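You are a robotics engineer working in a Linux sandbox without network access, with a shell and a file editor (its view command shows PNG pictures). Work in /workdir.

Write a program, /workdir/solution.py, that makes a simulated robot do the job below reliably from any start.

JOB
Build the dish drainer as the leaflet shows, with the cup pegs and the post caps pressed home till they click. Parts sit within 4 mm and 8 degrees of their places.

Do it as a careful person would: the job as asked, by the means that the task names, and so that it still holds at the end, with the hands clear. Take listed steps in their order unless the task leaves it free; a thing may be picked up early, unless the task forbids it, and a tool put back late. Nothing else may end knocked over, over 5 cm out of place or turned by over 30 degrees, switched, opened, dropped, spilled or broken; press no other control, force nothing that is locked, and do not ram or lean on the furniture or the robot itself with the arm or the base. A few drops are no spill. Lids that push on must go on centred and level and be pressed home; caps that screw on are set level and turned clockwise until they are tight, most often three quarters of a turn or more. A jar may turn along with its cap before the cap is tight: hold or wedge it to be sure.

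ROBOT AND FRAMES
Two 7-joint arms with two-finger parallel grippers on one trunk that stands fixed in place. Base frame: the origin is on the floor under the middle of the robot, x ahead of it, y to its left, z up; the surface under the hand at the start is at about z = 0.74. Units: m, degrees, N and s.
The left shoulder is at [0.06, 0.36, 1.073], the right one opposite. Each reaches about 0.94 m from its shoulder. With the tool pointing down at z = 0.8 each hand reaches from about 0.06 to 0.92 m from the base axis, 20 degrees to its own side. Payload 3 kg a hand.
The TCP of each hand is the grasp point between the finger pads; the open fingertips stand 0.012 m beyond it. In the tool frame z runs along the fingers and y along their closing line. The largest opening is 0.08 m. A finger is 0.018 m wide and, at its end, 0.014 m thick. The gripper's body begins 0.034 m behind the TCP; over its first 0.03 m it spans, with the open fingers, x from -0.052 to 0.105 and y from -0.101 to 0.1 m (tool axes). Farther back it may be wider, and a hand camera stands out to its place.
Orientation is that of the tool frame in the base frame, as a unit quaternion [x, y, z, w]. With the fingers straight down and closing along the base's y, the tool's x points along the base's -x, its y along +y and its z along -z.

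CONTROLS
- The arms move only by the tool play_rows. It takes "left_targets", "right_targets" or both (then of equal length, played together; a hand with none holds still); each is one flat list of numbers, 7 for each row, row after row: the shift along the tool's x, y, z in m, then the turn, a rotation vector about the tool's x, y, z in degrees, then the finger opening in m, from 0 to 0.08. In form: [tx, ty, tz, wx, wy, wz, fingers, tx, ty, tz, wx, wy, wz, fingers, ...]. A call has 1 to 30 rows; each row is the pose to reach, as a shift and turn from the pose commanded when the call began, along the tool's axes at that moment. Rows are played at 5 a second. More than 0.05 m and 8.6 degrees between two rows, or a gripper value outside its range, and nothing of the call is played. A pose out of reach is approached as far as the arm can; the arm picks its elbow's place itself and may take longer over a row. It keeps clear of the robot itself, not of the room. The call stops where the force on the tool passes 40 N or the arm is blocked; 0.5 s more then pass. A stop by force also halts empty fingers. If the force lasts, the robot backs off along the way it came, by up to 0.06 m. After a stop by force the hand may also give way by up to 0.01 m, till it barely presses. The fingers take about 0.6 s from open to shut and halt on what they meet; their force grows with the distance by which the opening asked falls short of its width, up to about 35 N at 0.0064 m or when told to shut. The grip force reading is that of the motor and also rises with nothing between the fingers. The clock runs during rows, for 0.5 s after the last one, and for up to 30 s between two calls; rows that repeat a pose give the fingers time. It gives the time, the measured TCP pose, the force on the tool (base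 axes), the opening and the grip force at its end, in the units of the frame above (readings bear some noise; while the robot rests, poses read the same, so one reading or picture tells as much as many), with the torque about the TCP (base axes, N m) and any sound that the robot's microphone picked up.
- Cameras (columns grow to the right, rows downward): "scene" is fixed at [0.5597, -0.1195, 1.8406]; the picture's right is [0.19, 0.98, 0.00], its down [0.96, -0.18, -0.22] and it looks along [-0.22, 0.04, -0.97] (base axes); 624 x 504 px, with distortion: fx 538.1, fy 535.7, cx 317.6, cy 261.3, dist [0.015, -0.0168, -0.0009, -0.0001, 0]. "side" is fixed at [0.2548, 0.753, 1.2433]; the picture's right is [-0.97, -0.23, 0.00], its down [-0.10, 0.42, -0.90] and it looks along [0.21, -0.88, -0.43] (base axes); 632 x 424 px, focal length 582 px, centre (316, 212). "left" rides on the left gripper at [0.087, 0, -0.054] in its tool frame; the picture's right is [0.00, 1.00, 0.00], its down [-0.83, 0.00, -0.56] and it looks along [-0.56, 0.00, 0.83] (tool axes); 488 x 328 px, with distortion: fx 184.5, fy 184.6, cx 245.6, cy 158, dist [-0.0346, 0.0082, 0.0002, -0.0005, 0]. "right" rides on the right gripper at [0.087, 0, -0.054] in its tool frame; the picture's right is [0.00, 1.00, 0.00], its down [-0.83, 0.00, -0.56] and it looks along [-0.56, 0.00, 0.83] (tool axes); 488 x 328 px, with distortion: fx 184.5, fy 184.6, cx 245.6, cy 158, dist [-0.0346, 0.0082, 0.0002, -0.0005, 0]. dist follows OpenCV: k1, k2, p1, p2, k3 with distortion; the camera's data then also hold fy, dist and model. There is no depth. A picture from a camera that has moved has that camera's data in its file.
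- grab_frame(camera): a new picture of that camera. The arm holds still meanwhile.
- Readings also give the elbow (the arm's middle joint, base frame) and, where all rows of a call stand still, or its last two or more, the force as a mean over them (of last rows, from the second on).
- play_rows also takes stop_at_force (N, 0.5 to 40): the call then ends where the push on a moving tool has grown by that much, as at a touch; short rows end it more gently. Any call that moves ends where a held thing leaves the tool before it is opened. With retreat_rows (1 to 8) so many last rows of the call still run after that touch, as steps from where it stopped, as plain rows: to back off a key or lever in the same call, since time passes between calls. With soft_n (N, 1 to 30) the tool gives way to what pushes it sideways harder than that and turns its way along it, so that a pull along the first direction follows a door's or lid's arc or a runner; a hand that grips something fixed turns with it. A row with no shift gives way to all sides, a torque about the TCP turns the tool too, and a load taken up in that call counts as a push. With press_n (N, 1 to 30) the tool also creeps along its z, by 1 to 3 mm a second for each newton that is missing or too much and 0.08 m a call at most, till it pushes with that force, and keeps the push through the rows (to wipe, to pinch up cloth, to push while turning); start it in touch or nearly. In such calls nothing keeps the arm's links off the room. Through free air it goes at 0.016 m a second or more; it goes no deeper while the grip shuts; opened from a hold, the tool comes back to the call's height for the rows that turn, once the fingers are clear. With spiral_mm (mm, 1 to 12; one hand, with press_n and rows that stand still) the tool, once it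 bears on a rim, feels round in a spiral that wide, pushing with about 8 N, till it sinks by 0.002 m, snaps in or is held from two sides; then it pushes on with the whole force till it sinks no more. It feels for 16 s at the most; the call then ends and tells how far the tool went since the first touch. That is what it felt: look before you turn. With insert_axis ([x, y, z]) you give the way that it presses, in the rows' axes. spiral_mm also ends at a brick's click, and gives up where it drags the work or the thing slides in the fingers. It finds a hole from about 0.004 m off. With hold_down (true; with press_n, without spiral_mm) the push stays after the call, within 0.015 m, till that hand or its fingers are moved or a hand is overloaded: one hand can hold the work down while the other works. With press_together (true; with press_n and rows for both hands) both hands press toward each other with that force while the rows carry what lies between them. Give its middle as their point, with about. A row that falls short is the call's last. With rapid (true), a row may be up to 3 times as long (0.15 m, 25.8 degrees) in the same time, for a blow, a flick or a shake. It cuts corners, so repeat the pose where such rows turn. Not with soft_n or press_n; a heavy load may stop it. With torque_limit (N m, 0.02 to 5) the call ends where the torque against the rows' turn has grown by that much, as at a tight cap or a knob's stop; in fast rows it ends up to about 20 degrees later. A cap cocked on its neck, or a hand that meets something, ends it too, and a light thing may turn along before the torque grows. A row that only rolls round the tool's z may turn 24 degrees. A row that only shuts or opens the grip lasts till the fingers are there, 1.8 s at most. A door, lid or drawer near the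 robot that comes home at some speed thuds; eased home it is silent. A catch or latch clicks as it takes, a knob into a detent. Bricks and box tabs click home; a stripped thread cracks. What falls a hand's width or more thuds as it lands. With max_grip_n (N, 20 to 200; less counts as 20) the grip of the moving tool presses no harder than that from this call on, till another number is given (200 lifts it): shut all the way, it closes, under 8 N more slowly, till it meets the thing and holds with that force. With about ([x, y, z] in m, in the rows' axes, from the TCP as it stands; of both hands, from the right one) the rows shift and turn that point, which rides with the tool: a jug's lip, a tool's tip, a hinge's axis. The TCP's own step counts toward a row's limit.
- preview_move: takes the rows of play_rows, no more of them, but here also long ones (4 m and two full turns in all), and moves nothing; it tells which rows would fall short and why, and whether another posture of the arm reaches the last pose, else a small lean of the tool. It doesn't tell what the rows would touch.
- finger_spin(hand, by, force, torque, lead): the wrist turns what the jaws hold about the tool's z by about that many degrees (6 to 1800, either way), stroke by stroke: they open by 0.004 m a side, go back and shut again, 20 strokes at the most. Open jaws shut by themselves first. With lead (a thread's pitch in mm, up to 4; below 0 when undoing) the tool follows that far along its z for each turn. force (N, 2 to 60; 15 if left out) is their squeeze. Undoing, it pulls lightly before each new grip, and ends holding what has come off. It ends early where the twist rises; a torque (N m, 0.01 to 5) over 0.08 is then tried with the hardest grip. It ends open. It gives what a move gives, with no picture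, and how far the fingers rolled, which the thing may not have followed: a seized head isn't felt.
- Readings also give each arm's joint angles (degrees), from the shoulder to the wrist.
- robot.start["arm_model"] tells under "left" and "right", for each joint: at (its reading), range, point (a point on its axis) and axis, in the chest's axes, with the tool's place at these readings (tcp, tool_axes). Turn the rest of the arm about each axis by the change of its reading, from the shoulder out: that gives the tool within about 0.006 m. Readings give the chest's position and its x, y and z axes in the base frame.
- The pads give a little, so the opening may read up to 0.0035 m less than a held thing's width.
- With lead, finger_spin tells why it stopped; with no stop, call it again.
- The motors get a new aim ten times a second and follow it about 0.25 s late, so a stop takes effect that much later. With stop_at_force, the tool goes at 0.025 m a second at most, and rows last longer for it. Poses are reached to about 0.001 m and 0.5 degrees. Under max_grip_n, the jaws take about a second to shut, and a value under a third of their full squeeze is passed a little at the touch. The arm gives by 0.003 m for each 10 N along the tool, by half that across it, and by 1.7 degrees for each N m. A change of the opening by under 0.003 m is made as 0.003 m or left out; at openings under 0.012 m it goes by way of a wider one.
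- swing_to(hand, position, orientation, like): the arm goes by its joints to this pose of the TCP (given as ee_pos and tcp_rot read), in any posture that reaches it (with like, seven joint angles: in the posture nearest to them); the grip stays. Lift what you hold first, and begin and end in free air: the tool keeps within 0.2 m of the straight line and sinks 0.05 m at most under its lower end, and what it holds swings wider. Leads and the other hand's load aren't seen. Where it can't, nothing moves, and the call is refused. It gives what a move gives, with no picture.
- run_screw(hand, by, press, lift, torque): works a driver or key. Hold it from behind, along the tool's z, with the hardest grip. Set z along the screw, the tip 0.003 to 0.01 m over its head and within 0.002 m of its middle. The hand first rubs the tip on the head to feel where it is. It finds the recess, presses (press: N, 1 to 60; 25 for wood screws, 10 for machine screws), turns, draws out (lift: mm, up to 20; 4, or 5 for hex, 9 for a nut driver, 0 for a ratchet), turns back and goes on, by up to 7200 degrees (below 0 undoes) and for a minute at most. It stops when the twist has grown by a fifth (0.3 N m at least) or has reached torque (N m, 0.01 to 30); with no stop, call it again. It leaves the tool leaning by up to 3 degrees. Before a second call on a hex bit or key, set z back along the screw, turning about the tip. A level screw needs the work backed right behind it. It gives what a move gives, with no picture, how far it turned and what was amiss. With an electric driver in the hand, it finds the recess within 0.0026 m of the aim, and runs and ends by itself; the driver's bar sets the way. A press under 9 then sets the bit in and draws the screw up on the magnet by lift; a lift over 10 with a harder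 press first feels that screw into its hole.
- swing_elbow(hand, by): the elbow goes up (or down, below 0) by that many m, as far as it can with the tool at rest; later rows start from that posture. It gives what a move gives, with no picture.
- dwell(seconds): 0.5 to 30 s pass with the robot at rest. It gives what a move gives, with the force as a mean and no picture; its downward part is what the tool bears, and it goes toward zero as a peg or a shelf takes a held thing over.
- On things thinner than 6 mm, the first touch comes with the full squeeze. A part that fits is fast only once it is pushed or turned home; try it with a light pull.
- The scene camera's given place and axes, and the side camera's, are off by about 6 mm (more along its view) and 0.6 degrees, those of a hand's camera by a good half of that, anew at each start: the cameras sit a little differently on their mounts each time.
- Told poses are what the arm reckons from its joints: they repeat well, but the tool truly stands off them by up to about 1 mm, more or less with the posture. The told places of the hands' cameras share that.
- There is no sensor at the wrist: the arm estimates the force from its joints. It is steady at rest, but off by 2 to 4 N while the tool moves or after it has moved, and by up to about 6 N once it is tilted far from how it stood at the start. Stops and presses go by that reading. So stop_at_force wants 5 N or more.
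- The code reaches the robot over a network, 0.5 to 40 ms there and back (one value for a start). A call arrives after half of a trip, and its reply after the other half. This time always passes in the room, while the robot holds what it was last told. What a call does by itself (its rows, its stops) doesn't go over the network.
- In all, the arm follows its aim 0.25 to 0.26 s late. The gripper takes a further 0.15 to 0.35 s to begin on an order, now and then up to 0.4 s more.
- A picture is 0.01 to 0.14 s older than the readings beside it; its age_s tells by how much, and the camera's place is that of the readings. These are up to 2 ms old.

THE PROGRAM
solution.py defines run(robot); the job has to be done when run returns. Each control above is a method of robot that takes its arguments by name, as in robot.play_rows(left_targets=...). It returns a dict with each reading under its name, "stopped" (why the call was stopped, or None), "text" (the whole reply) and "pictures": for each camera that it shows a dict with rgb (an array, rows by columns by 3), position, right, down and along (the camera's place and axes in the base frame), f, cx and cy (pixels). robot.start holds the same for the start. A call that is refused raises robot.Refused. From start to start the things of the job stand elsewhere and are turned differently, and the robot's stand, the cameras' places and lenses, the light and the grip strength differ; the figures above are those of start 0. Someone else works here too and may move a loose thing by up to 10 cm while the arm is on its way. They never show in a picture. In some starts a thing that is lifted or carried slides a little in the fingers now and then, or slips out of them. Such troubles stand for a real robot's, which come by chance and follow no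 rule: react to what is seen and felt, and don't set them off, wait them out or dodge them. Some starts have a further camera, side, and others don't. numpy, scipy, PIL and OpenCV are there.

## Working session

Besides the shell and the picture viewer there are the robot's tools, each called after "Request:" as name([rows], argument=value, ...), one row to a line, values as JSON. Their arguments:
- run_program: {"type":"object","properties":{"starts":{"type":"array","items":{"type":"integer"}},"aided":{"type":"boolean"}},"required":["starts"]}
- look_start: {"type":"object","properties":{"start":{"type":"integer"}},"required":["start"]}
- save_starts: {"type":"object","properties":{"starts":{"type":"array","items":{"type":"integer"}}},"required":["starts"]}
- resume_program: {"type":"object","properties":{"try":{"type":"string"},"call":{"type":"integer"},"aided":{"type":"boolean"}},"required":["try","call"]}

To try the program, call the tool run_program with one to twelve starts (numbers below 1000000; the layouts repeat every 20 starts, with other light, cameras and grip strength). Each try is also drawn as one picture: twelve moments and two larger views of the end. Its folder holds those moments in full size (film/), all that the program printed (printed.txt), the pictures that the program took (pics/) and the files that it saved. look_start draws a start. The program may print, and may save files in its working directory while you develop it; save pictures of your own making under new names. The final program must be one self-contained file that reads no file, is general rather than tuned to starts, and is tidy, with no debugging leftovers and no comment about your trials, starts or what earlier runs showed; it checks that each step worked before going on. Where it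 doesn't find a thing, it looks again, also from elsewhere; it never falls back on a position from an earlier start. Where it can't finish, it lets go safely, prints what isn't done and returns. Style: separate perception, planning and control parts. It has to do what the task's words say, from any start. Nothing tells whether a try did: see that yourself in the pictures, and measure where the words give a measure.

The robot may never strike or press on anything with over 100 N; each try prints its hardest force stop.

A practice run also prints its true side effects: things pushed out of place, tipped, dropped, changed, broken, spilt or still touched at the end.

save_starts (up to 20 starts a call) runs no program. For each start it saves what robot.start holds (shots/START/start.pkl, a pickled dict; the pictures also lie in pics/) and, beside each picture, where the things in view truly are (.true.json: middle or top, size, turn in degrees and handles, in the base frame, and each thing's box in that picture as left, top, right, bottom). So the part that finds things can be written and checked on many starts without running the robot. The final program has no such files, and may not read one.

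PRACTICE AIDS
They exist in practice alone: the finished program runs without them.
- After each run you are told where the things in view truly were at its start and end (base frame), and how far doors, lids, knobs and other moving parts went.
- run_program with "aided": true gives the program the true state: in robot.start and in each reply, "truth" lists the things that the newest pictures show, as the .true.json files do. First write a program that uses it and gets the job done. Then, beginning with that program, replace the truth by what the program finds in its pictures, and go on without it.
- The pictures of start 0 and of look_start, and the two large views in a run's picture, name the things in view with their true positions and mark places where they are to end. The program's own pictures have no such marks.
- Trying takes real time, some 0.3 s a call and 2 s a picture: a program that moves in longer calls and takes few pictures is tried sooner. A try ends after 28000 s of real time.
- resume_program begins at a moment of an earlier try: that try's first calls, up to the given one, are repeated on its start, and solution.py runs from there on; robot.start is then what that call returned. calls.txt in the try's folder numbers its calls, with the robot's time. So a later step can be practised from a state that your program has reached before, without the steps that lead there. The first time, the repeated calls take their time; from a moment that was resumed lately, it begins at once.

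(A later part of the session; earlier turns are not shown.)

```bash
cd /workdir/dev; cat p3*.py p5*.py
```

```text
def best_views(views, place, count=2):
    """The views that show a place most sharply."""
    point = place[None, :3, 3]
    views = [view for view in views if view.sees(point, view.cover(()))[0]]
    return sorted(views, key=lambda view: -view.merit(point[0]))[:count]


def sits_at(shape, place, slot):
    """Whether a part at this pose is down in its seat."""
    x, y, z = carry(inverse(slot) @ place, [0, 0, 0.01]) - (0, 0, 0.01)
    turn = wrap(heading(place) - heading(slot), 180) if shape.symmetry else 0
    return np.hypot(x, y) < 0.004 and abs(z) < 0.004 and abs(turn) < 4 and tilt(place) < (1.5 if shape is RAIL else 9)


class Thing:
    """A shape at a pose; the model is the look by which it was found."""

    def __init__(self, shape, place, model=None):
        self.shape, self.pose, self.model = shape, place, model or shape

    @property
    def fallen(self):
        return tilt(self.pose) > 10

    @property
    def middle(self):
        return carry(self.pose, [0, 0, self.shape.height / 2])

    @property
    def points(self):
        return carry(self.pose, self.shape.points)

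    @property
    def solids(self):
        return [carry(self.pose, solid) for solid in self.shape.solids]

    @property
    def tops(self):
        return highest(self.points) if self.fallen else carry(self.pose, self.shape.tops)

    def overlaps(self, others):
        """Whether it shares ground with any of the others."""
        if any(other.shape is self.shape and apart(self.pose, other.pose) < 0.02 for other in others):
            return True
        ground = cKDTree(np.concatenate([other.tops[:, :2] for other in others]))
        return (ground.query(self.tops[::3, :2])[0] < 0.005).mean() > 0.3


class World:
    """What is known of the table: the base, the racks, the loose parts, the built ones (with their
    poses on the base), the highest that other things (the clutter) may stand, and the bench: the
    bare stretch of the table that belongs to this job."""

    def __init__(self, base):
        self.base, self.racks, self.loose, self.hands = base, [], [], []
        self.built, self.first_views = {}, []
        self.table = self.bench = np.ones(table_grid(CELL, 0).shape[:2], bool)
        self.clutter = np.zeros((0, 3))

    def slot(self, shape, index):
        """Where a part is to go; rails and caps follow the pins of the posts as these were measured."""
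        place = ON_BASE[shape][index]
        posts = {RAIL: (index, index + 2), CAP: (index,)}.get(shape, ())
        if posts and all((POST, post) in self.built for post in posts):
            pins = np.array([carry(self.built[POST, post], [0, 0, POST.height]) for post in posts])
            x, y, _ = pins[-1] - pins[0]
            place = pose(*pins.mean(0)[:2], place[2, 3], -np.degrees(np.arctan2(x, y)))
        return self.base @ place

    def open_slots(self, shape):
        return [index for index in range(len(ON_BASE[shape])) if (shape, index) not in self.built]

    def fitted(self, shape, index, place):
        self.built[shape, index] = inverse(self.base) @ (place if shape is POST else self.slot(shape, index))

    def take_in(self, part):
        """Enter a part that was found: as built, if it sits in a place that needs no click."""
        for index in self.open_slots(part.shape) if HANDLING[part.shape].margin else ():
            if sits_at(part.shape, part.pose, self.slot(part.shape, index)):
                self.fitted(part.shape, index, part.pose)
                return
        self.loose.append(part)

    def parts(self, shape):
        return [part for part in self.loose if part.shape is shape]

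    def things(self, *left_out):
        fitted = [Thing(shape, self.base @ place) for (shape, _), place in self.built.items()]
        loose = [thing for thing in self.hands + self.loose if thing not in left_out]
        return [Thing(BASE, self.base)] + self.racks + fitted + loose

    def solids(self, *left_out):
        return [solid for thing in self.things(*left_out) for solid in thing.solids]

    def tops(self, *left_out):
        return np.concatenate([thing.tops for thing in self.things(*left_out)])

    def changed(self, gone=(), come=()):
        """The world as it would be with some loose parts gone and others come."""
        scene = copy.copy(self)
        scene.loose = [part for part in self.loose if part not in gone] + list(come)
        return scene

    def at_step(self, shape):
        """The world as it will be when the parts of this shape are due."""
        done = ORDER[:ORDER.index(shape)]
        later = self.changed([part for part in self.loose if part.shape in done])
        later.built = {(kind, index): place for kind in done for index, place in enumerate(ON_BASE[kind])}
        return later

    def cells(self, points):
        cells = np.round((points[:, :2] - TABLE_AREA[::2]) / CELL).astype(int)
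        return tuple(np.clip(cells, 0, np.array(self.table.shape) - 1).T)

    def on_table(self, points):
        return self.table[self.cells(points)]

    def candidates(self, views, shape):
        """Fits for a thing that stands on the table, the best first."""
        known, solids, fits = self.things(), self.solids(), []
        variants = nudges((-1.5, 0, 1.5)) if shape.symmetry else nudges()
        for guess in spot_standing(views, shape, 20 if shape.symmetry else 60):
            near = best_views(views, shifted(guess, z=shape.height))
            if near and not Thing(shape, guess).overlaps(known):
                fits.append(fit(near, shape, guess, None, solids, 0.006, variants))
        return sorted((found for found in fits if found.count > 30), key=lambda found: -found.support)

    def find_racks(self, views, support):
        """Find each rack together with the parts that stand in it."""
        plates = [found.pose @ pose(yaw=turn) for found in self.candidates(views, RACK)[:6] for turn in (0, 180)]
        for kinds in ((HOOP,), (PEG, POST)):
            rack = stocked_rack(*kinds)
            fits = [fit(best_views(views, plate, 3), rack, plate, radius=0.005) for plate in plates]
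            best = max(fits, key=lambda found: found.support, default=None)
            note('rack', best, [round(float(f.support), 2) for f in fits])  # DEBUG
            if best and best.support > support and not self.parts(kinds[0]):
                self.racks.append(Thing(RACK, best.pose))
                self.loose += [Thing(kind, best.pose @ place) for kind in kinds for place in IN_RACK[kind]]

    def find_parts(self, views, shape, support):
        """Find the parts of this shape that are still missed."""
        for found in self.candidates(views, shape):
            part = Thing(shape, found.pose)
            if len(self.parts(shape)) < len(self.open_slots(shape)) and found.support > support:
                if not part.overlaps(self.things()) and self.on_table(part.pose[None, :3, 3])[0]:
                    note(shape.name, found)  # DEBUG
                    self.loose.append(part)

    def screens(self, *left_out):
        """The solids of the parts, which may hide a fallen one."""
        return [solid for thing in self.things(*left_out) if thing.shape not in (BASE, RACK) for solid in thing.solids]

    def refresh(self, views, centre):
        """Follow the parts on the table near a place, which a falling part may have shifted."""
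        for part in self.loose:
            if part.shape.mark and not part.fallen and np.linalg.norm((part.middle - centre)[:2]) < 0.25:
                variants = nudges((-4, -2, 0, 2, 4)) if part.shape is RAIL else nudges()
                near = best_views(views, part.pose, 3)
                found = fit(near, part.shape, part.pose, None, self.solids(part), 0.015, variants)
                if found.support > 0.65 and found.count > 40:
                    part.pose = found.pose

    def fits_in_holes(self, views, shape):
        """Fits for a part that has dropped into a rack's holes or into a place on the base."""
        holes = [rack.pose @ place for rack in self.racks for place in IN_RACK.get(shape, ())]
        holes += [self.slot(shape, index) for index in self.open_slots(shape)]
        model = shape.sunk(0.019) if shape in IN_RACK else shape
        for hole in holes:
            near = best_views(views, shifted(hole, z=shape.height), 4)
            if len(near) > 1:
                yield fit(near, model, hole, SEATED * (1, 1, 6, 1, 1, 1), self.solids(), 0.002, leanings(shape)), model

    def fits_by_signs(self, views, shape, centre, radius):
        """Fits for a part that lies anyhow within the radius of the centre."""
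        clutter, masks = cKDTree(self.clutter[:, :2]), self.screens()
        screens = self.screens(*self.parts(RAIL)) if shape is not RAIL else masks
        for sign in SIGNS[shape]:
            reach = radius + sign.mark.points.max() + 0.01
            area = np.repeat(centre[:2], 2) + np.array([-1, 1, -1, 1]) * reach
            marks = [mark for mark in spot(views, sign.mark, FALLEN_HEIGHTS, 80, area, masks)
                     if self.on_table(mark[None, :3, 3])[0] and clutter.query(mark[:2, 3])[0] > CELL]
            for mark in marks[:12]:
                near = best_views(views, mark, 4)
                if len(near) > 1:
                    found = follow_sign(near, sign, mark, screens)
                    if found.support > 0.75 or (found.support > 0.5 and self.is_new(sign.model, found)):
                        yield found, sign.model

    def is_new(self, model, found):
        """Whether the edges of a fit were not there when the table was first surveyed."""
        before = fit(best_views(self.first_views, found.pose, 4), model, found.pose, SEATED)
        return before.support < 0.5 * found.support

    def find_stray(self, views, shape, centre, radius, doubt):
        """Parts of this shape that may be near a place, in whatever pose, the likeliest first.

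        The doubt is the error in height that these views may leave.
        """
        taken, strays = [thing.middle for thing in self.things() if thing.shape is shape], []
        fits = [*self.fits_in_holes(views, shape), *self.fits_by_signs(views, shape, centre, radius)]
        for found, model in sorted(fits, key=lambda entry: -entry[0].support * min(entry[0].count, 100)):
            part = Thing(shape, found.pose, model)
            anew = all(np.linalg.norm(part.middle - other) > 0.015 for other in taken)
            sound = found.support > 0.55 and found.count > 40 and part.points[:, 2].min() > TABLE - doubt
            if found.support > 0.5: note('   stray', shape.name, part.middle, round(tilt(part.pose)), round(found.support, 2), found.count, anew, sound)  # DEBUG
            if anew and sound and np.linalg.norm((part.middle - centre)[:2]) < 1.5 * radius:
                strays.append(part)
                taken.append(part.middle)
        return strays

    def missing(self):
        return [shape for shape in ORDER if len(self.parts(shape)) < len(self.open_slots(shape))]

    def survey(self, views, support=0.66):
        """Map the table, and find what is still missed, if its fit has this support."""
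        self.first_views = views
        self.table, heights = map_table(views, self.base)
        if len(self.racks) < 2:
            self.find_racks(views, support)
        for shape in self.missing():
            if shape.mark:
                self.find_parts(views, shape, support)
        grid = table_grid(CELL, TABLE + heights)
        tops = self.tops()[:, :2]
        known = cKDTree(self.tops(*self.parts(CAP))[:, :2]).query(grid[..., :2])[0] < 0.03
        self.clutter = grid[~known & (heights > 0.035)]
        bare = (heights == 0) | (cKDTree(tops).query(grid[..., :2])[0] < 0.03)
        self.bench = self.table & bare & (grid[..., 1] < tops[:, 1].max() + 0.05)


# ---------------------------------------------------------------------------
# Control
# ---------------------------------------------------------------------------

class Trouble(Exception):
    """A step did not work."""


class Missed(Trouble):
    """A part has left the fingers, or is not where it was thought to be."""

    def __init__(self, shape, point):
        super().__init__(f"a {shape.name} has gone astray")
        self.shape, self.point = shape, point


class Arm:
    """One arm. Its poses are those that its camera's data give, which are the most exact."""

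    def __init__(self, robot, side):
        self.robot, self.side = robot, side
        self.mount, self.bias, self.clicks = np.eye(4), np.zeros(3), 0
        self.load = self.origin = None
        self.read(robot.start)
        self.aim, self.opening = self.tool, min(self.width, 0.08)

    def read(self, reply):
        self.tool = np.eye(4)
        self.tool[:3, :3] = Rotation.from_quat(reply[f"{self.side}_tcp_rot"]).as_matrix()
        self.tool[:3, 3] = reply[f"{self.side}_ee_pos"] + self.bias
        self.width = reply[f"{self.side}_gripper_width"]
        self.elbow = np.array(reply[f"{self.side}_elbow"])
        self.twisted = abs(reply[f"{self.side}_joint angles"][2]) > 70
        self.joints, self.text = reply[f"{self.side}_joint angles"], reply.get("text", "")  # DEBUG
        self.force = np.array(reply[f"{self.side}_contact_force"])  # DEBUG
        self.stopped = reply.get("stopped")
        _LAST.update(time=reply.get("time"))  # DEBUG
        heard = [line for line in reply.get("text", "").splitlines() if line.startswith("heard")]
        self.clicks += any("snap" in line or "click" in line for line in heard)
        if heard or self.stopped: note('   !', self.side, heard, (self.stopped or '').split(';')[0].replace('the force on the tool changed by as much as was asked', 'F'), self.tool, self.force)  # DEBUG

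    def check_load(self):
        if self.load and (self.width < 0.003 or "left the tool" in (self.stopped or "")):
            shape, self.load, self.origin = self.load.shape, None, None
            note('SLIP', shape.name, self.tool)  # DEBUG
            raise Missed(shape, self.tool[:3, 3])

    def look(self):
        reply = self.robot.grab_frame(camera=self.side)
        view = View(reply["pictures"][self.side], self.mount, self.width)
        self.bias = self.bias + view.tool[:3, 3] - self.tool[:3, 3]
        self.aim = self.tool = view.tool
        keep(reply, self.side, self)  # DEBUG
        return view

    def rows(self, poses):
        rows = [np.r_[difference(self.aim, goal), self.opening] for goal in poses]
        return {f"{self.side}_targets": np.concatenate(rows).tolist()}

    def order(self, control, goal, **arguments):
        """Call one of the robot's controls, which is to end at the goal; False if the call was stopped."""
        try:
            self.read(control(**arguments))
        except self.robot.Refused as refusal:
            raise Trouble(f"a move was refused: {refusal}") from refusal
        self.aim = self.tool if self.stopped else goal
        self.check_load()
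        return not self.stopped

    def play(self, poses, **options):
        debug_drop(self, poses, options)  # DEBUG
        return self.order(self.robot.play_rows, poses[-1], **self.rows(poses), **options)

    def swing_to_parking(self):
        goal = parking(self.side)
        note('SWING', self.side, self.tool, np.round(self.joints))  # DEBUG
        self.order(self.robot.swing_to, goal, hand=self.side, position=goal[:3, 3].tolist(),
                   orientation=Rotation.from_matrix(goal[:3, :3]).as_quat().tolist(), like=PARKED_JOINTS)

    def raise_elbow(self):
        """Bring the elbow back up, if it has drifted round to one side."""
        reach = unit((wrist(self.side, self.tool) - shoulder(self.side)) * (1, 1, 0))
        note('   elbow', self.side, round(np.cross(reach, self.elbow - shoulder(self.side))[2], 3), np.round(self.joints))  # DEBUG
        if abs(np.cross(reach, self.elbow - shoulder(self.side))[2]) > 0.1:
            self.order(self.robot.swing_elbow, self.aim, hand=self.side, by=0.2)
            note('   raised', self.side, round(np.cross(reach, self.elbow - shoulder(self.side))[2], 3), np.round(self.joints), difference(self.aim, self.tool) * 1e3)  # DEBUG

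    def way(self, start, end, step=0.045, turn=8.0):
        """Poses along a straight line, turning the way that the wrist's range allows."""
        first, last = (np.r_[tool[:3, 3], tool_angles(self.side, tool)] for tool in (start, end))
        change = last - first
        count = int(max(np.linalg.norm(change[:3]) / step, np.linalg.norm(change[3:]) / turn)) + 1
        return [aimed(*(first + change * k / count)) for k in range(1, count + 1)]

    def path(self, *corners, step=0.045):
        return [tool for start, end in zip(corners, corners[1:]) for tool in self.way(start, end, step)]

    def move(self, *goals, step=0.045, **options):
        """Go through the goals in free air; False if the arm was stopped or fell short."""
        poses = self.path(self.aim, *goals, step=step) + [goals[-1]]
        for first in range(0, len(poses), 30):
            if not self.play(poses[first:first + 30], **options):
                return False
            error = difference(self.aim, self.tool)
            if np.linalg.norm(error[:3]) > 0.006 or np.linalg.norm(error[3:]) > 2:
                note('   short', self.side, self.aim, error * [1e3, 1e3, 1e3, 1, 1, 1], np.round(self.joints), [l[-90:] for l in self.text.splitlines() if 'row' in l and 'short' in l or 'would' in l or 'reach' in l][:1])  # DEBUG
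                self.aim = self.tool
                return False
        return True

    def creep(self, goal):
        """Go slowly to the goal, among things; False if the hand touched one."""
        return self.move(goal, step=0.008, stop_at_force=8)

    def lift(self, height, step=0.045):
        self.move(shifted(self.aim, z=height), step=step)

    def push(self, z, force):
        """Go slowly down to this height, or until the tool bears with this force."""
        poses = self.way(self.aim, at_height(self.aim, z), 0.0025)
        for first in range(0, len(poses), 25):
            if not self.play(poses[first:first + 25], stop_at_force=force):
                break
        note('   push', round(z, 4), self.tool, self.force)  # DEBUG
        if not self.stopped:
            self.play([at_height(self.aim, self.tool[2, 3])] * 2)

    def feel_round(self):
        """Search in a spiral for the hole that the held part has missed."""
        down = (self.aim[:3, :3].T @ [0, 0, -1]).tolist()
        self.play([self.aim] * 10, press_n=10, spiral_mm=4, insert_axis=down)
        self.aim = self.tool

    def grip(self, width):
        """Shut the fingers; False, with the fingers open again, if what they meet is not this wide."""
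        opening, self.opening = self.opening, 0.0
        self.play([self.aim] * 3)
        note(' grip', self.width, self.force)  # DEBUG
        holds = abs(self.width + 0.001 - width) < 0.003
        if not holds:
            self.release(opening)
        return holds

    def release(self, opening):
        self.opening, self.load, self.origin = min(opening, 0.08), None, None
        self.play([self.aim] * 3)
```

```bash
cd /workdir/dev; cat p4*.py
```

```text
# ---------------------------------------------------------------------------
# Planning
# ---------------------------------------------------------------------------

SIDES = {"left": 1, "right": -1}
OTHER = {"left": "right", "right": "left"}
LEANS = (0, 10, -10, 20, -20, 30, -30)
EASY, HARD = 3.0, 5.0
PARKED_JOINTS = [-45, 0, 0, 135, 0, 45, -45]
LANE = ((0, 0.24), (-0.15, 0.22), (-0.15, 0.1), (-0.15, -0.03), (-0.15, -0.22), (0, -0.25))

# A way for the hand to stand on a part: its turn about the part's axis, and the fingers' opening.
Stand = namedtuple("Stand", "cost turn opening")
Plan = namedtuple("Plan", "cost side part grip take put")
Grasp = namedtuple("Grasp", "cost side part grip width opening handed")
NO_STAND = Stand(np.inf, 0, 0)


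def shoulder(side):
    return np.array([0.06, 0.36 * SIDES[side], 1.073])


def bearing(side, tool):
    x, y, _ = tool[:3, 3] - shoulder(side)
    return np.degrees(np.arctan2(y, x))


def aimed(x, y, z, yaw=0.0, pitch=0.0, roll=0.0):
    """The tool's pose: pointing down with this yaw, and then leaning by the pitch and roll."""
    return pose(x, y, z, yaw) @ twist([0, 0, 0, roll, pitch, 0]) @ DOWN


def tool_angles(side, tool):
    """The tool's yaw, counted within the wrist's range, and its pitch and roll."""
    _, _, z, w = Rotation.from_matrix((tool @ DOWN)[:3, :3]).as_quat()
    yaw = 2 * np.degrees(np.arctan2(z, w))
    roll, pitch = difference(pose(yaw=yaw), tool @ DOWN)[3:5]
    middle = bearing(side, tool) - 45 * SIDES[side]
    return np.array([middle + wrap(yaw - middle), pitch, roll])


def wrist(side, tool):
    """The middle of the wrist, which lies behind the hand and toward the shoulder."""
    behind = carry(tool, [0, 0, -0.21])
    toward = shoulder(side) - behind
    return behind + 0.088 * unit(toward - tool[:3, 2] * (toward @ tool[:3, 2]))


def stretch(side, tool):
    return np.linalg.norm(wrist(side, tool) - shoulder(side))


def strain(side, tool):
    """How awkward a pose is for the arm; infinite if it is out of reach."""
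    yaw, towards = tool_angles(side, tool)[0], bearing(side, tool)
    near, far = sorted((stretch(side, tool), stretch(side, shifted(tool, z=0.12))))
    hand = carry(tool, [(0, 0, 0), (0, 0, -0.2)])[:, :2] - shoulder(OTHER[side])[:2]
    crosses = np.linalg.norm(hand, axis=1).min() < 0.3 or (hand[:, 1] * SIDES[side]).min() < -0.1
    if abs(yaw - towards + 45 * SIDES[side]) > 150 or near < 0.205 or far > 0.71 or crosses:
        return np.inf
    return abs(yaw - towards / 3) / 90 + max(0.24 - near, far - 0.66, 0) * 50


def within_reach(side, tool):
    """The pose, drawn toward the shoulder or away from it as far as the arm needs."""
    out = pose(yaw=bearing(side, tool))[:3, 0] * 0.01
    while stretch(side, tool) > 0.69:
        tool = shifted(tool, *-out)
    while stretch(side, tool) < 0.23:
        tool = shifted(tool, *out)
    return tool


def parking(side):
    return aimed(0.38, 0.68 * SIDES[side], 1.08)


def viewpoint(side, x, y, height, yaw=0, pitch=0):
    """The tool's pose that puts its camera at this height over a place on the table."""
    tool = pose(x, y, TABLE + height, yaw, pitch) @ DOWN @ pose(*-CAMERA[:3, 3])
    return within_reach(side, tool)


def grip_on(shape, lean):
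    """The tool's pose on a part; a leaning hand grips higher, to keep its fingertips off the ground."""
    handling = HANDLING[shape]
    height = handling.height + 0.009 * abs(np.sin(np.radians(lean)))
    return pose(z=height, yaw=handling.yaw, pitch=lean) @ DOWN


def gripping(place, grip):
    """The tool's pose for this grip on a part that may lean a little: the hand does not lean with it."""
    tool = upright(place) @ grip
    tool[:3, 3] = carry(place, grip[:3, 3])
    return tool


def settled(held, grip):
    """A part's pose in the tool frame once the pads have centred it and squared it up."""
    off = difference(np.eye(4), inverse(held @ grip))
    return inverse(grip @ pose(off[0], 0, off[2], pitch=off[4]))


def gap(boxes, tool, tops):
    """The least room between these boxes of the hand and the points, on its way straight down."""
    down = -tool[2, :3]
    level = unit(np.cross(np.eye(3), down))
    normals = np.r_[level, -level, np.diag(np.sign(down))]
    normals = normals[np.linalg.norm(normals, axis=1) > 0.5].T
    ends = boxes.mean(1) @ normals + (boxes[:, 1] - boxes[:, 0]) / 2 @ np.abs(normals)
    return ((carry(inverse(tool), tops) @ normals)[:, None] - ends).max(-1).min(initial=1.0)


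def underside(boxes, tool):
    """The height of the lowest corner of these boxes of the hand."""
    return (carry(tool, boxes.mean(1))[:, 2] - (boxes[:, 1] - boxes[:, 0]) / 2 @ np.abs(tool[2, :3])).min()


def hand_room(side, tool, tops):
    lowest = underside(HAND, tool)
    tops = tops[tops[:, 2] > lowest - 0.015]
    to_wrist = wrist(side, tool) - tops
    to_wrist[:, 2] = np.maximum(to_wrist[:, 2], 0)
    return min(lowest - TABLE, gap(HAND, tool, tops), np.linalg.norm(to_wrist, axis=1).min(initial=1.0) - 0.075)


def crowding(side, tool, width, tops, clutter):
    """The cost of coming straight down to a pose, and the best opening for it.

    The clutter's heights are only upper bounds, so the hand may cut into them, at a price.
    """
    room = hand_room(side, tool, tops)
    if room < 0.003:
        return np.inf, 0
    room = min(room, hand_room(side, tool, clutter) - CELL / 2)
    if room < -0.02:
        return np.inf, 0
    tops = np.r_[tops, clutter]
    tops = tops[np.linalg.norm(tops[:, :2] - tool[:2, 3], axis=1) < width / 2 + 0.05]
    choices = []
    for slack, cost in ((0.007, 0), (0.005, 0.3), (0.0035, 0.7), (0.0025, 1.4)):
        free = gap(finger_boxes(width + 2 * slack), tool, tops)
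        choices.append((cost + max(0.005 - free, 0) * 500 if free > 0.001 else np.inf, width + 2 * slack))
    cost, opening = min(choices)
    return cost + max(0.015 - room, 0) * 200, opening


def around(points, place):
    return points[np.linalg.norm(points[:, :2] - place[:2, 3], axis=1) < 0.26]


def between(one, other):
    """The level gap between two things."""
    return cKDTree(one.tops[:, :2]).query(other.tops[:, :2])[0].min()


def is_barred(side, tool, barred):
    return any(side == arm and np.abs(tool - other).max() < 0.02 for arm, other in barred)


def best_stand(side, shape, place, grip, tops, clutter, barred=()):
    tops, clutter = around(tops, place), around(clutter, place)
    step = shape.symmetry or (5 if shape is CAP else 15)
    tools = {turn: place @ pose(yaw=turn) @ grip for turn in range(0, 360, step)}
    best = NO_STAND
    for cost, turn in sorted((strain(side, tool), turn) for turn, tool in tools.items()):
        if cost >= best.cost:
            break
        if not is_barred(side, tools[turn], barred):
            more, opening = crowding(side, tools[turn], HANDLING[shape].width, tops, clutter)
            best = min(best, Stand(cost + more, turn, opening))
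    return best


def plan_move(world, parts, target, barred=(), sides=tuple(SIDES)):
    """The best part, arm and grasp for bringing one of these parts to the target; None if none does."""
    shape, best = parts[0].shape, None
    beside = {part: world.tops(part) for part in parts}
    there = world.tops(*world.hands, *(parts if len(parts) == 1 else ()))
    clutter = world.clutter if target[2, 3] < TABLE + 0.005 else world.clutter[:0]
    for lean in LEANS:
        grip, cost = grip_on(shape, lean), abs(lean) / 10
        for side in sides:
            if best and best.cost <= cost:
                return best
            put = best_stand(side, shape, target, grip, there, clutter, barred)
            for part in parts if put.cost < np.inf else ():
                take = best_stand(side, shape, upright(part.pose), grip, beside[part], world.clutter, barred)
                if cost + put.cost + take.cost < (best.cost if best else np.inf):
                    best = Plan(cost + put.cost + take.cost, side, part, grip, take, put)
    return best


def cost_to_take(world, part, place, leans=LEANS):
    """How hard it would be to pick the part up, if it stood at this place."""
    tops, best = world.tops(part), np.inf
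    for lean in leans:
        for side in SIDES if best > abs(lean) / 10 else ():
            stand = best_stand(side, part.shape, place, grip_on(part.shape, lean), tops, world.clutter)
            best = min(best, stand.cost + abs(lean) / 10)
    return best


def free_places(world, part, starts, radius, margin):
    """Poses on the bare table where the part has room, shifted as little as may be from the starts."""
    edge = table_grid(CELL, 0)[~world.bench]
    ground = cKDTree(np.r_[world.tops(part), world.clutter, edge][:, :2])
    outline = part.shape.points[:: 1 + len(part.shape.points) // 80]
    steps = (0.005, 0.02) if part.shape is RAIL else (0.02, 0.02)
    for x, y in sorted(lattice(*(spaced(-radius, radius, step) for step in steps)), key=np.linalg.norm):
        for start in starts:
            points = carry(start, outline) + (x, y, 0)
            if world.on_table(points).all() and ground.query(points[:, :2])[0].min() > margin:
                yield shifted(start, x, y)


def plan_setting_aside(world, part, suits, radius):
    """The nearest free place that suits, and the move there."""
    here = at_height(upright(part.pose), TABLE)
    turns = (0, wrap(heading(world.base) - heading(here), 180)) if part.shape is RAIL else (0,)
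    places = free_places(world, part, [here @ pose(yaw=turn) for turn in turns], radius, 0.012)
    if not part.fallen and cost_to_take(world, part, upright(part.pose)) < np.inf:
        for place in itertools.islice(filter(suits, places), 30):
            plan = plan_move(world, [part], place)
            if plan:
                return plan, place
    return None


def plan_clearing(world):
    """The next move for a loose part that the growing drainer would put out of the hands' reach."""
    for part in world.parts(RAIL) + world.parts(CAP):
        later = world.at_step(part.shape).changed(world.parts(RAIL))
        cost = cost_to_take(later, part, upright(part.pose))
        if cost > HARD and cost > cost_to_take(world, part, upright(part.pose)) + 1:
            move = plan_making_room(world, part)
            if move:
                return move
    return None


def plan_making_room(world, part):
    """Set the part aside, or else first a part that takes up the room for it."""
    def handy(scene, item, place):
        return cost_to_take(scene.at_step(item.shape), item, place, (0,)) < EASY

    def aside(scene, radius):
        return plan_setting_aside(scene, part, lambda place: handy(scene, part, place), radius)

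    def out_of_the_way(other, wish):
        wished = Thing(part.shape, wish)

        def suits(place):
            moved = Thing(other.shape, place)
            return (apart(place, other.pose) > 0.004 and between(moved, wished) > 0.015
                    and handy(world.changed(come=[wished]), other, place)
                    and handy(world.changed([other], [moved]), part, wish))

        return plan_setting_aside(world, other, suits, 0.2)

    move = aside(world, 0.1)
    for other in world.parts(RAIL) + world.parts(CAP):
        if move is None and other is not part and between(part, other) < 0.08:
            freed_move = aside(world.changed([other]), 0.1)
            move = freed_move and out_of_the_way(other, freed_move[1])
    return move or aside(world, 0.3)


def plan_relay(world, part, target):
    """A move to a place from which one arm can bring the part to the target."""
    def suits(place):
        moved = Thing(part.shape, place)
        scene = world.changed([part], [moved])
        return cost_to_take(scene, moved, place, (0,)) < EASY and plan_move(scene, [moved], target) is not None

    return plan_setting_aside(world, part, suits, 0.3)


def ways_to_grip(part):
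    """The handles of a part that lies anyhow, each with a pose of the tool on it from above."""
    steps = range(0, 360, 15)
    turns = Rotation.from_euler("XY", lattice(steps, steps), degrees=True).as_matrix()
    for handle in HANDLES[part.shape]:
        frame = part.pose @ handle.frame
        if not handle.flat:
            frame = frame @ pose(roll=-np.degrees(np.arctan2(frame[2, 1], frame[2, 2])))
        axes = frame[:3, :3] @ (turns[np.abs(turns[:, 1, 1]) > 0.99] if handle.flat else turns)
        for attitude in axes[(axes[:, 2, 2] < -0.65) & (np.abs(axes[:, 2, 1]) < 0.55)]:
            tool = frame.copy()
            tool[:3, :3] = attitude
            yield handle, tool


def offer(side, grip):
    """The giving hand's pose that shows a part upright, in mid air, to the other hand."""
    x, y, _ = grip[:3, 2]
    tool = pose(yaw=-80 * SIDES[side] - np.degrees(np.arctan2(y, x))) @ grip
    tool[:3, 3] = 0.36, -0.05 * SIDES[side], 0.95
    return tool


def leaves_room(shape, handle, grip):
    """Whether the other hand can take the part from above out of this grip."""
    camera_away = carry(inverse(grip), [0, 0, HANDLING[shape].height])[0] < 0
    return handle.spare and camera_away and abs(grip[2, 2]) < 0.3


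def way_to_lay(shape, held):
    """The cost and the tool's pose for letting go of a part low over the table, upright if it can stand."""
    ways, fingers = [], finger_boxes(0.03)
    rolls = (45, -45) if shape is RAIL else ()
    for pitch, roll in [(pitch, 0) for pitch in range(-20, 61, 10)] + [(0, roll) for roll in rolls]:
        tool = aimed(0, 0, 0, 0, pitch, roll)
        part = Thing(shape, tool @ held)
        foot = part.points[:, 2].min()
        lowest = min(foot, underside(fingers, tool) - 0.001, underside(HAND, tool) - 0.006)
        slant = abs(wrap(tilt(part.pose), 180 if shape is RAIL else 360))
        if shape in (CAP, RAIL) or (shape is POT and slant < 10):
            cost = max(slant - 25, slant / 10) / 10
        else:
            cost = (part.middle[2] - lowest) * 40
        ways.append((cost + (foot - lowest) * 40 + abs(pitch) / 100, at_height(tool, TABLE - lowest)))
    return min(ways, key=lambda way: way[0])


def plan_laying_down(world, side, load, width, barred):
    """The tool's pose from which to let go of a load, at a free place that both hands reach."""
    part = way_to_lay(load.shape, load.pose)[1] @ load.pose
    x, y, _ = part[:3, 1 if load.shape is RAIL else 2]
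    facing = wrap(heading(world.base), 180) - np.degrees(np.arctan2(y, x))
    turns = (90, -90) if load.shape is RAIL else (0, 45, -45, 90, -90, 180)
    starts, tops = [pose(0.33, 0, 0, facing + turn) @ part for turn in turns], world.tops()
    for margin in (0.05, 0.03, 0.012):
        for place in itertools.islice(free_places(world, load, starts, 0.28, margin), 300):
            tool = place @ inverse(load.pose)
            cost = strain(side, tool) + crowding(side, tool, width, around(tops, tool), world.clutter)[0]
            if cost < HARD and not is_barred(side, tool, barred):
                return tool
    return None


def grasp_cost(side, part, tool, width, tops, clutter):
    """The cost of gripping a fallen part from this pose, and the opening for it."""
    cost, opening = crowding(side, tool, width, tops, clutter)
    fingers = finger_boxes(opening)
    if cost == np.inf or underside(fingers, tool) < TABLE + 0.0008:
        return np.inf, 0
    ready, boxes = tool @ pose(z=-0.03), np.r_[HAND, fingers]
    on_the_way = gap(boxes, ready, np.r_[tops, part.tops])
    on_the_part = gap(boxes, DOWN, carry(DOWN @ inverse(tool), part.points))
    return (cost, opening) if min(on_the_way, on_the_part) > 0.001 else (np.inf, 0)


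def plan_rescue(world, part, target, barred=()):
    """The best grasp on a part that lies anyhow: to hand it over for the target, or else to lay it down."""
    shape, choices = part.shape, []
    tops, clutter = around(world.tops(part), part.pose), around(world.clutter, part.pose)
    takers = [side for side in SIDES if any(
        best_stand(side, shape, target, grip_on(shape, lean), world.tops(part), clutter[:0], barred).cost < np.inf
        for lean in LEANS)]
    for handle, tool in ways_to_grip(part):
        grip = inverse(part.pose) @ tool
        cost = tilt(tool @ DOWN) / 30 + abs(tool[2, 1]) * 4 + np.linalg.norm(tool[:3, 3] - part.middle) * 10
        for side in SIDES:
            awkward = strain(side, tool)
            if awkward < np.inf:
                handed = (OTHER[side] in takers and leaves_room(shape, handle, grip)
                          and strain(side, offer(side, grip)) < np.inf)
                rest = 0 if handed else 5 + way_to_lay(shape, inverse(grip))[0]
                choices += [Grasp(cost + awkward + rest + short * 150, side, part, grip @ pose(z=-short),
                                  handle.width, 0, handed) for short in (0, 0.003, 0.006, 0.008, 0.0095)]
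    best = None
    for grasp in sorted(choices, key=lambda choice: choice.cost):
        if best and grasp.cost >= best.cost:
            break
        tool = part.pose @ grasp.grip
        if not is_barred(grasp.side, tool, barred):
            more, opening = grasp_cost(grasp.side, part, tool, grasp.width, tops, clutter)
            if grasp.cost + more < (best.cost if best else np.inf):
                best = grasp._replace(cost=grasp.cost + more, opening=opening)
    return best


def track(corners):
    """Points 1 cm apart along a level way."""
    legs = zip(corners, corners[1:])
    return np.concatenate([a + np.outer(spaced(0, 1, CELL / (np.linalg.norm(b - a) + 1e-6)), b - a) for a, b in legs])


def cruising_height(world, tools, load=None):
    """The TCP's height at which the hand and its load clear all that lies under these poses."""
    tops = np.r_[world.tops(), world.clutter]
    ground = np.full(world.table.shape, TABLE, np.float32)
    np.maximum.at(ground, world.cells(tops), tops[:, 2])
    ground = cv2.dilate(ground, np.ones((5, 5)))
    carried = np.r_[HAND_POINTS, load.points] if load else HAND_POINTS
    points = np.concatenate([carry(at_height(tool, 0), carried) for tool in tools])
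    return (ground[world.cells(points)] - points[:, 2]).max() + 0.03


def plan_route(world, side, start, end):
    """The corners of a way for a load: round tall things, among which a fallen part is out of reach."""
    tops = np.r_[world.tops(), world.clutter]
    tall = cKDTree(tops[tops[:, 2] > TABLE + 0.06, :2])
    facing = pose(*world.base[:2, 3], 1.0, wrap(heading(world.base), 180))
    lane = [facing @ pose(x, y) @ DOWN for x, y in LANE]
    lane = [tool[:2, 3] for tool in lane if 0.22 < stretch(side, tool) < 0.66]
    detours = [lane[first:last][::way] for first in range(len(lane)) for last in range(first, len(lane) + 1)
               for way in (1, -1)]

    def cost(corners):
        points = track(corners)
        return (1 + 5 * np.clip(2 - tall.query(points)[0] / 0.04, 0, 1)).sum()

    return min(([start[:2, 3], *detour, end[:2, 3]] for detour in detours), key=cost)
```

```bash
cd /workdir/dev; sed -n 1,270p p6*.py
```

```text
# ---------------------------------------------------------------------------
# The job
# ---------------------------------------------------------------------------

class Job:
    def __init__(self, robot):
        self.robot, self.world = robot, None
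        self.arms = {side: Arm(robot, side) for side in SIDES}
        self.barred, self.missed = [], []

    # -- getting about

    def park(self, arm):
        """Bring a hand out of the way; a level one first goes forward, round its own shoulder."""
        goal, sign = parking(arm.side), SIDES[arm.side]
        if apart(arm.tool, goal) < 0.02 and not arm.twisted:
            return
        if tilt(arm.aim @ DOWN) > 70:
            self.travel(arm, self.over_all(arm, shifted(arm.aim, 0.08, 0.1 * sign)))
            self.travel(arm, aimed(0.5, 0.4 * sign, 1.08, -60 * sign))
        if not self.travel(arm, goal) or arm.twisted:
            arm.move(at_height(arm.aim, max(arm.aim[2, 3], goal[2, 3])))
            arm.swing_to_parking()
        arm.raise_elbow()

    def travel(self, arm, goal):
        """Up, across and down to the goal; a load is carried round the tall things."""
        corners = [arm.aim[:2, 3], goal[:2, 3]]
        if arm.load and arm.load.shape not in (HOOP, RAIL):
            corners = plan_route(self.world, arm.side, arm.aim, goal)
        angles = np.linspace(tool_angles(arm.side, arm.aim), tool_angles(arm.side, goal), len(corners))
        height = max(arm.aim[2, 3], goal[2, 3])
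        way = [aimed(*corner, height, *angle) for corner, angle in zip(corners, angles)]
        if self.world:
            height = max(height, cruising_height(self.world, arm.path(*way), arm.load))
        if arm.load: note('  route', np.array(corners).ravel(), round(height, 3))  # DEBUG
        way = [at_height(tool, height) for tool in way]
        if arm.move(*way, goal) or arm.stopped:
            return not arm.stopped
        arm.raise_elbow()
        return arm.move(way[-1], goal)

    def over_all(self, arm, tool):
        """The pose, raised if need be to clear what lies under it."""
        return at_height(tool, max(tool[2, 3], cruising_height(self.world, [tool], arm.load))) if self.world else tool

    def take_over(self, side):
        """The arm of this side, with the other one out of its way."""
        for arm in self.arms.values():
            if arm.side != side or arm.twisted:
                self.park(arm)
        self.arms[side].raise_elbow()
        return self.arms[side]

    def view_from(self, arm, *place):
        goal = self.over_all(arm, viewpoint(arm.side, *place))
        if not self.travel(arm, goal) and apart(arm.tool, goal) > 0.05:
            self.park(arm)
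            self.travel(arm, goal)
        return arm.look()

    def scene_view(self):
        for arm in self.arms.values():
            self.park(arm)
        reply = self.robot.grab_frame(camera="scene")
        keep(reply, "scene", None)  # DEBUG
        return View(reply["pictures"]["scene"])

    # -- finding things

    def locate_base(self, scene):
        """The base's rough pose, from the scene camera or else from the hands."""
        base = find_base(scene)
        for side, y in (("right", -0.15), ("left", 0.05), ("right", -0.4), ("left", 0.3)):
            if base is None:
                base = find_base(self.view_from(self.take_over(side), 0.48, y, 0.41, 0, 20))
        if base is None:
            raise Trouble("the drainer's base was not found")
        return at_height(upright(base), TABLE)

    def calibrate(self, arm, base):
        """Find the camera's seat from views of the base; gives these views and the base's pose."""
        sign = SIDES[arm.side]
        for shift in (0, 0.02, -0.02):
            x, y = base[0, 3], base[1, 3] + shift
            views = [self.view_from(arm, x - 0.05, y + 0.03 * sign, 0.40, 0, 25)]
            found = find_base(views[0])
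            if found is not None:
                base = at_height(upright(found), TABLE)
            x, y = base[0, 3], base[1, 3] + shift
            views += [self.view_from(arm, x + dx, y + dy * sign, height, yaw * sign) for dx, dy, height, yaw in
                      ((-0.045, -0.07, 0.23, 55), (-0.06, 0.03, 0.17, 0), (-0.07, -0.03, 0.23, 0), (0, 0.09, 0.23, -90))]
            result = calibrate(views, base)
            if result:
                arm.mount = result[0]
                note('calibrated', arm.side, difference(np.eye(4), result[0]), result[1])  # DEBUG
                return views, result[1]
        raise Trouble(f"the {arm.side} hand's camera could not be calibrated")

    def side_views(self, arm, base, places):
        x, y = base[:2, 3]
        return [self.view_from(arm, x + dx, y + dy * SIDES[arm.side], 0.41, 0, pitch) for dx, dy, pitch in places]

    def survey(self):
        for arm in self.arms.values():
            arm.opening = 0.0
            arm.move(at_height(arm.aim, 1.08))
        scene = self.scene_view()
        base, views = self.locate_base(scene), []
        for side in SIDES:
            arm = self.take_over(side)
            close, base = self.calibrate(arm, base)
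            views += close + self.side_views(arm, base, ((-0.04, 0.30, 25), (0.06, 0.47, 5)))
        seen = find_base(scene)
        if seen is not None and apart(seen, base) < 0.03:
            scene.remount(inverse(scene.told) @ base @ inverse(upright(seen)) @ scene.told)
            views.append(scene)
        self.world = World(base)
        self.world.survey(views)
        for support, places in ((0.65, ((-0.12, 0.18, 25), (0.1, 0.28, 15))), (0.58, ((-0.1, 0.5, 25), (0, 0.1, 10)))):
            if self.world.missing():
                for side in SIDES:
                    views += self.side_views(self.take_over(side), base, places)
                self.world.survey(views, support)
        dump('world', self.world)  # DEBUG

    def look_round(self, point, height, spread):
        """Views of a point from several sides, by the arm that is nearer to it."""
        x, y = point[:2]
        arm = self.take_over(min(SIDES, key=lambda side: np.linalg.norm((point - shoulder(side))[:2])))
        arm.opening = 0.0
        return [self.view_from(arm, x + dx * spread, y + dy * spread, height, 0, 15)
                for dx, dy in ((-0.3, 0), (-1.2, 0.8), (0.1, 1), (0.1, -1), (-1.2, -0.8))]

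    def examine(self, part):
        """The part as close views show it, or None if they show none."""
        height = part.middle[2] - TABLE + (0.26 if part.shape is RAIL else 0.16)
        views = self.look_round(part.middle, height, 0.12 if part.shape is RAIL else 0.06)
        self.world.refresh(views, part.middle)
        strays = self.world.find_stray(views, part.shape, part.middle, 0.05, 0.006)
        return strays[0] if strays else None

    def hunt(self, shape, point):
        """Search for a part, first round a point and then all over the table."""
        world = self.world
        zones = [zone for zone in table_grid(0.3, TABLE, (0.42, 0.5, -0.52, 0.5))[0] if world.on_table(zone[None])[0]]
        for zone in [point, *sorted(zones, key=lambda other: np.linalg.norm(other - point))]:
            note('HUNT', shape.name, zone)  # DEBUG
            dump('d%03d' % _N[0], world)  # DEBUG
            views = self.look_round(zone, 0.33, 0.12)
            world.refresh(views, zone)
            for guess in world.find_stray(views, shape, zone, 0.24, 0.02)[:3]:
                part = self.examine(guess)
                if part:
                    note('FOUND', shape.name, part.middle, round(tilt(part.pose)), debug_truth(part))  # DEBUG
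                    world.take_in(part)
                    return

    def track_base(self, views, radius, carried=()):
        """Refine the base's pose on these views; False if they don't show it where it was."""
        world = self.world
        guess = at_height(world.base, TABLE + 0.0005)
        found = fit(views, BASE, guess, freed(BASE), world.solids() + list(carried), radius)
        note(' base', found)  # DEBUG
        if found.support > 0.55 and found.count > 100:
            world.base = found.pose
        return found.support > 0.55

    def refind_base(self, arm):
        x, y = self.world.base[:2, 3]
        for dx, dy in ((-0.05, 0), (-0.1, 0.1), (-0.1, -0.1)):
            view = self.view_from(arm, x + dx, y + dy, 0.40, 0, 25)
            base = find_base(view, 0.4)
            if base is not None:
                self.world.base = upright(base)
                if self.track_base([view], 0.008):
                    return
        raise Trouble("the drainer's base is lost")

    # -- taking

    def measure(self, arm, plan, giver):
        """Look at the part from two heights, and end just over it; gives its pose as the hand faces it."""
        part, shape = plan.part, plan.part.shape
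        racked = shape in IN_RACK
        model, solids = shape.sunk(0.015) if racked else shape, self.world.solids(part)
        spread, variants = freed(shape) + (0, 0, 0, 2, 0.3, 0) * np.array(racked), leanings(shape)
        place = upright(part.pose) @ pose(yaw=plan.take.turn)
        if giver:
            pads = inverse(place) @ giver.tool
            spread = freed(shape) + (0, 0, 0.002, 3, 3, 0)
            variants = [pads @ pose(pitch=swing) @ inverse(pads) for swing in spaced(-12, 12, 2)]
        top = place[2, 3] + shape.height
        over = at_height(place @ plan.grip, max(top + 0.15, TABLE + 0.21))
        views = []
        if shape is RAIL or giver:
            aside = place[:3, 1] if shape is RAIL else over[:3, 1]
            self.travel(arm, within_reach(arm.side, shifted(over, *(0.11 * aside))))
            views.append(arm.look())
        if not self.travel(arm, over):
            self.bar(arm, place @ plan.grip)
        views.insert(0, arm.look())
        first = fit(views, model, place, spread, solids, 0.012, variants)
        note(' high', first, difference(upright(first.pose), first.pose)[3:5])  # DEBUG
        if first.support < 0.5:
            self.lose(part)
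        if not arm.creep(at_height(gripping(first.pose, plan.grip), top + 0.035)):
            self.bar(arm, place @ plan.grip)
        low = arm.look()
        second = fit([low], model, first.pose, None, solids, 0.003)
        both = fit([low] + views, model, first.pose, spread, solids)
        note(' low', second, both, difference(upright(both.pose), both.pose)[3:5])  # DEBUG
        if min(second.support, both.support) < 0.45:
            self.lose(part)
        part.pose = both.pose @ pose(yaw=-plan.take.turn)
        return both.pose

    def bar(self, arm, tool):
        self.barred.append((arm.side, tool))
        raise Trouble("the hand did not get to its place")

    def lose(self, part):
        if part not in self.world.loose:
            raise Trouble(f"a {part.shape.name} could not be handed over")
        self.world.loose.remove(part)
        raise Missed(part.shape, part.middle)

    def take(self, arm, plan, giver=None):
        """Grip a standing part and draw it clear of its place, or of the giver's fingers."""
        part, shape = plan.part, plan.part.shape
        arm.opening = plan.take.opening
        place = self.measure(arm, plan, giver)
        goal = gripping(place, plan.grip)
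        arm.move(at_height(goal, arm.aim[2, 3]))
        if not arm.move(goal, step=0.005, stop_at_force=7):
            self.bar(arm, goal)
        if not arm.grip(HANDLING[shape].width):
            self.lose(part)
        if giver:
            giver.release(giver.width + 0.016)
            giver.move(giver.aim @ pose(z=-0.06), step=0.01)
        else:
            self.world.loose.remove(part)
        view = arm.look()
        arm.load = Thing(shape, settled(inverse(view.tool) @ place, plan.grip))
        arm.origin = arm.aim if shape in IN_RACK and not giver else None
        debug_arm_drop(arm, plan.part)  # DEBUG
        debug_hold(view, shape, arm.load.pose, 'grip')  # DEBUG
        arm.lift(0.03, step=0.015)

    def pick_up(self, arm, grasp):
        """Grip a part that lies anyhow, and lift it clear."""
        part, views = grasp.part, []
        arm.opening = grasp.opening
        for rise, aside in ((0.1, 0.04), (0.1, -0.04), (0, 0)):
            ready = part.pose @ grasp.grip @ pose(z=-0.03)
            if rise:
                there = self.travel(arm, self.over_all(arm, shifted(ready @ pose(y=aside), z=rise)))
            else:
                there = arm.move(at_height(ready, arm.aim[2, 3])) and arm.creep(ready)
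            if not there:
                self.bar(arm, part.pose @ grasp.grip)
            views.insert(0, arm.look())
            found = fit_fallen(views, part.model, part.pose, self.world.screens(part))
            note(' lying', found, difference(part.pose @ grasp.grip, found.pose @ grasp.grip) * [1e3, 1e3, 1e3, 1, 1, 1])  # DEBUG
            if found.support < 0.35 and found.count > 40:
                self.lose(part)
            part.pose = found.pose
```

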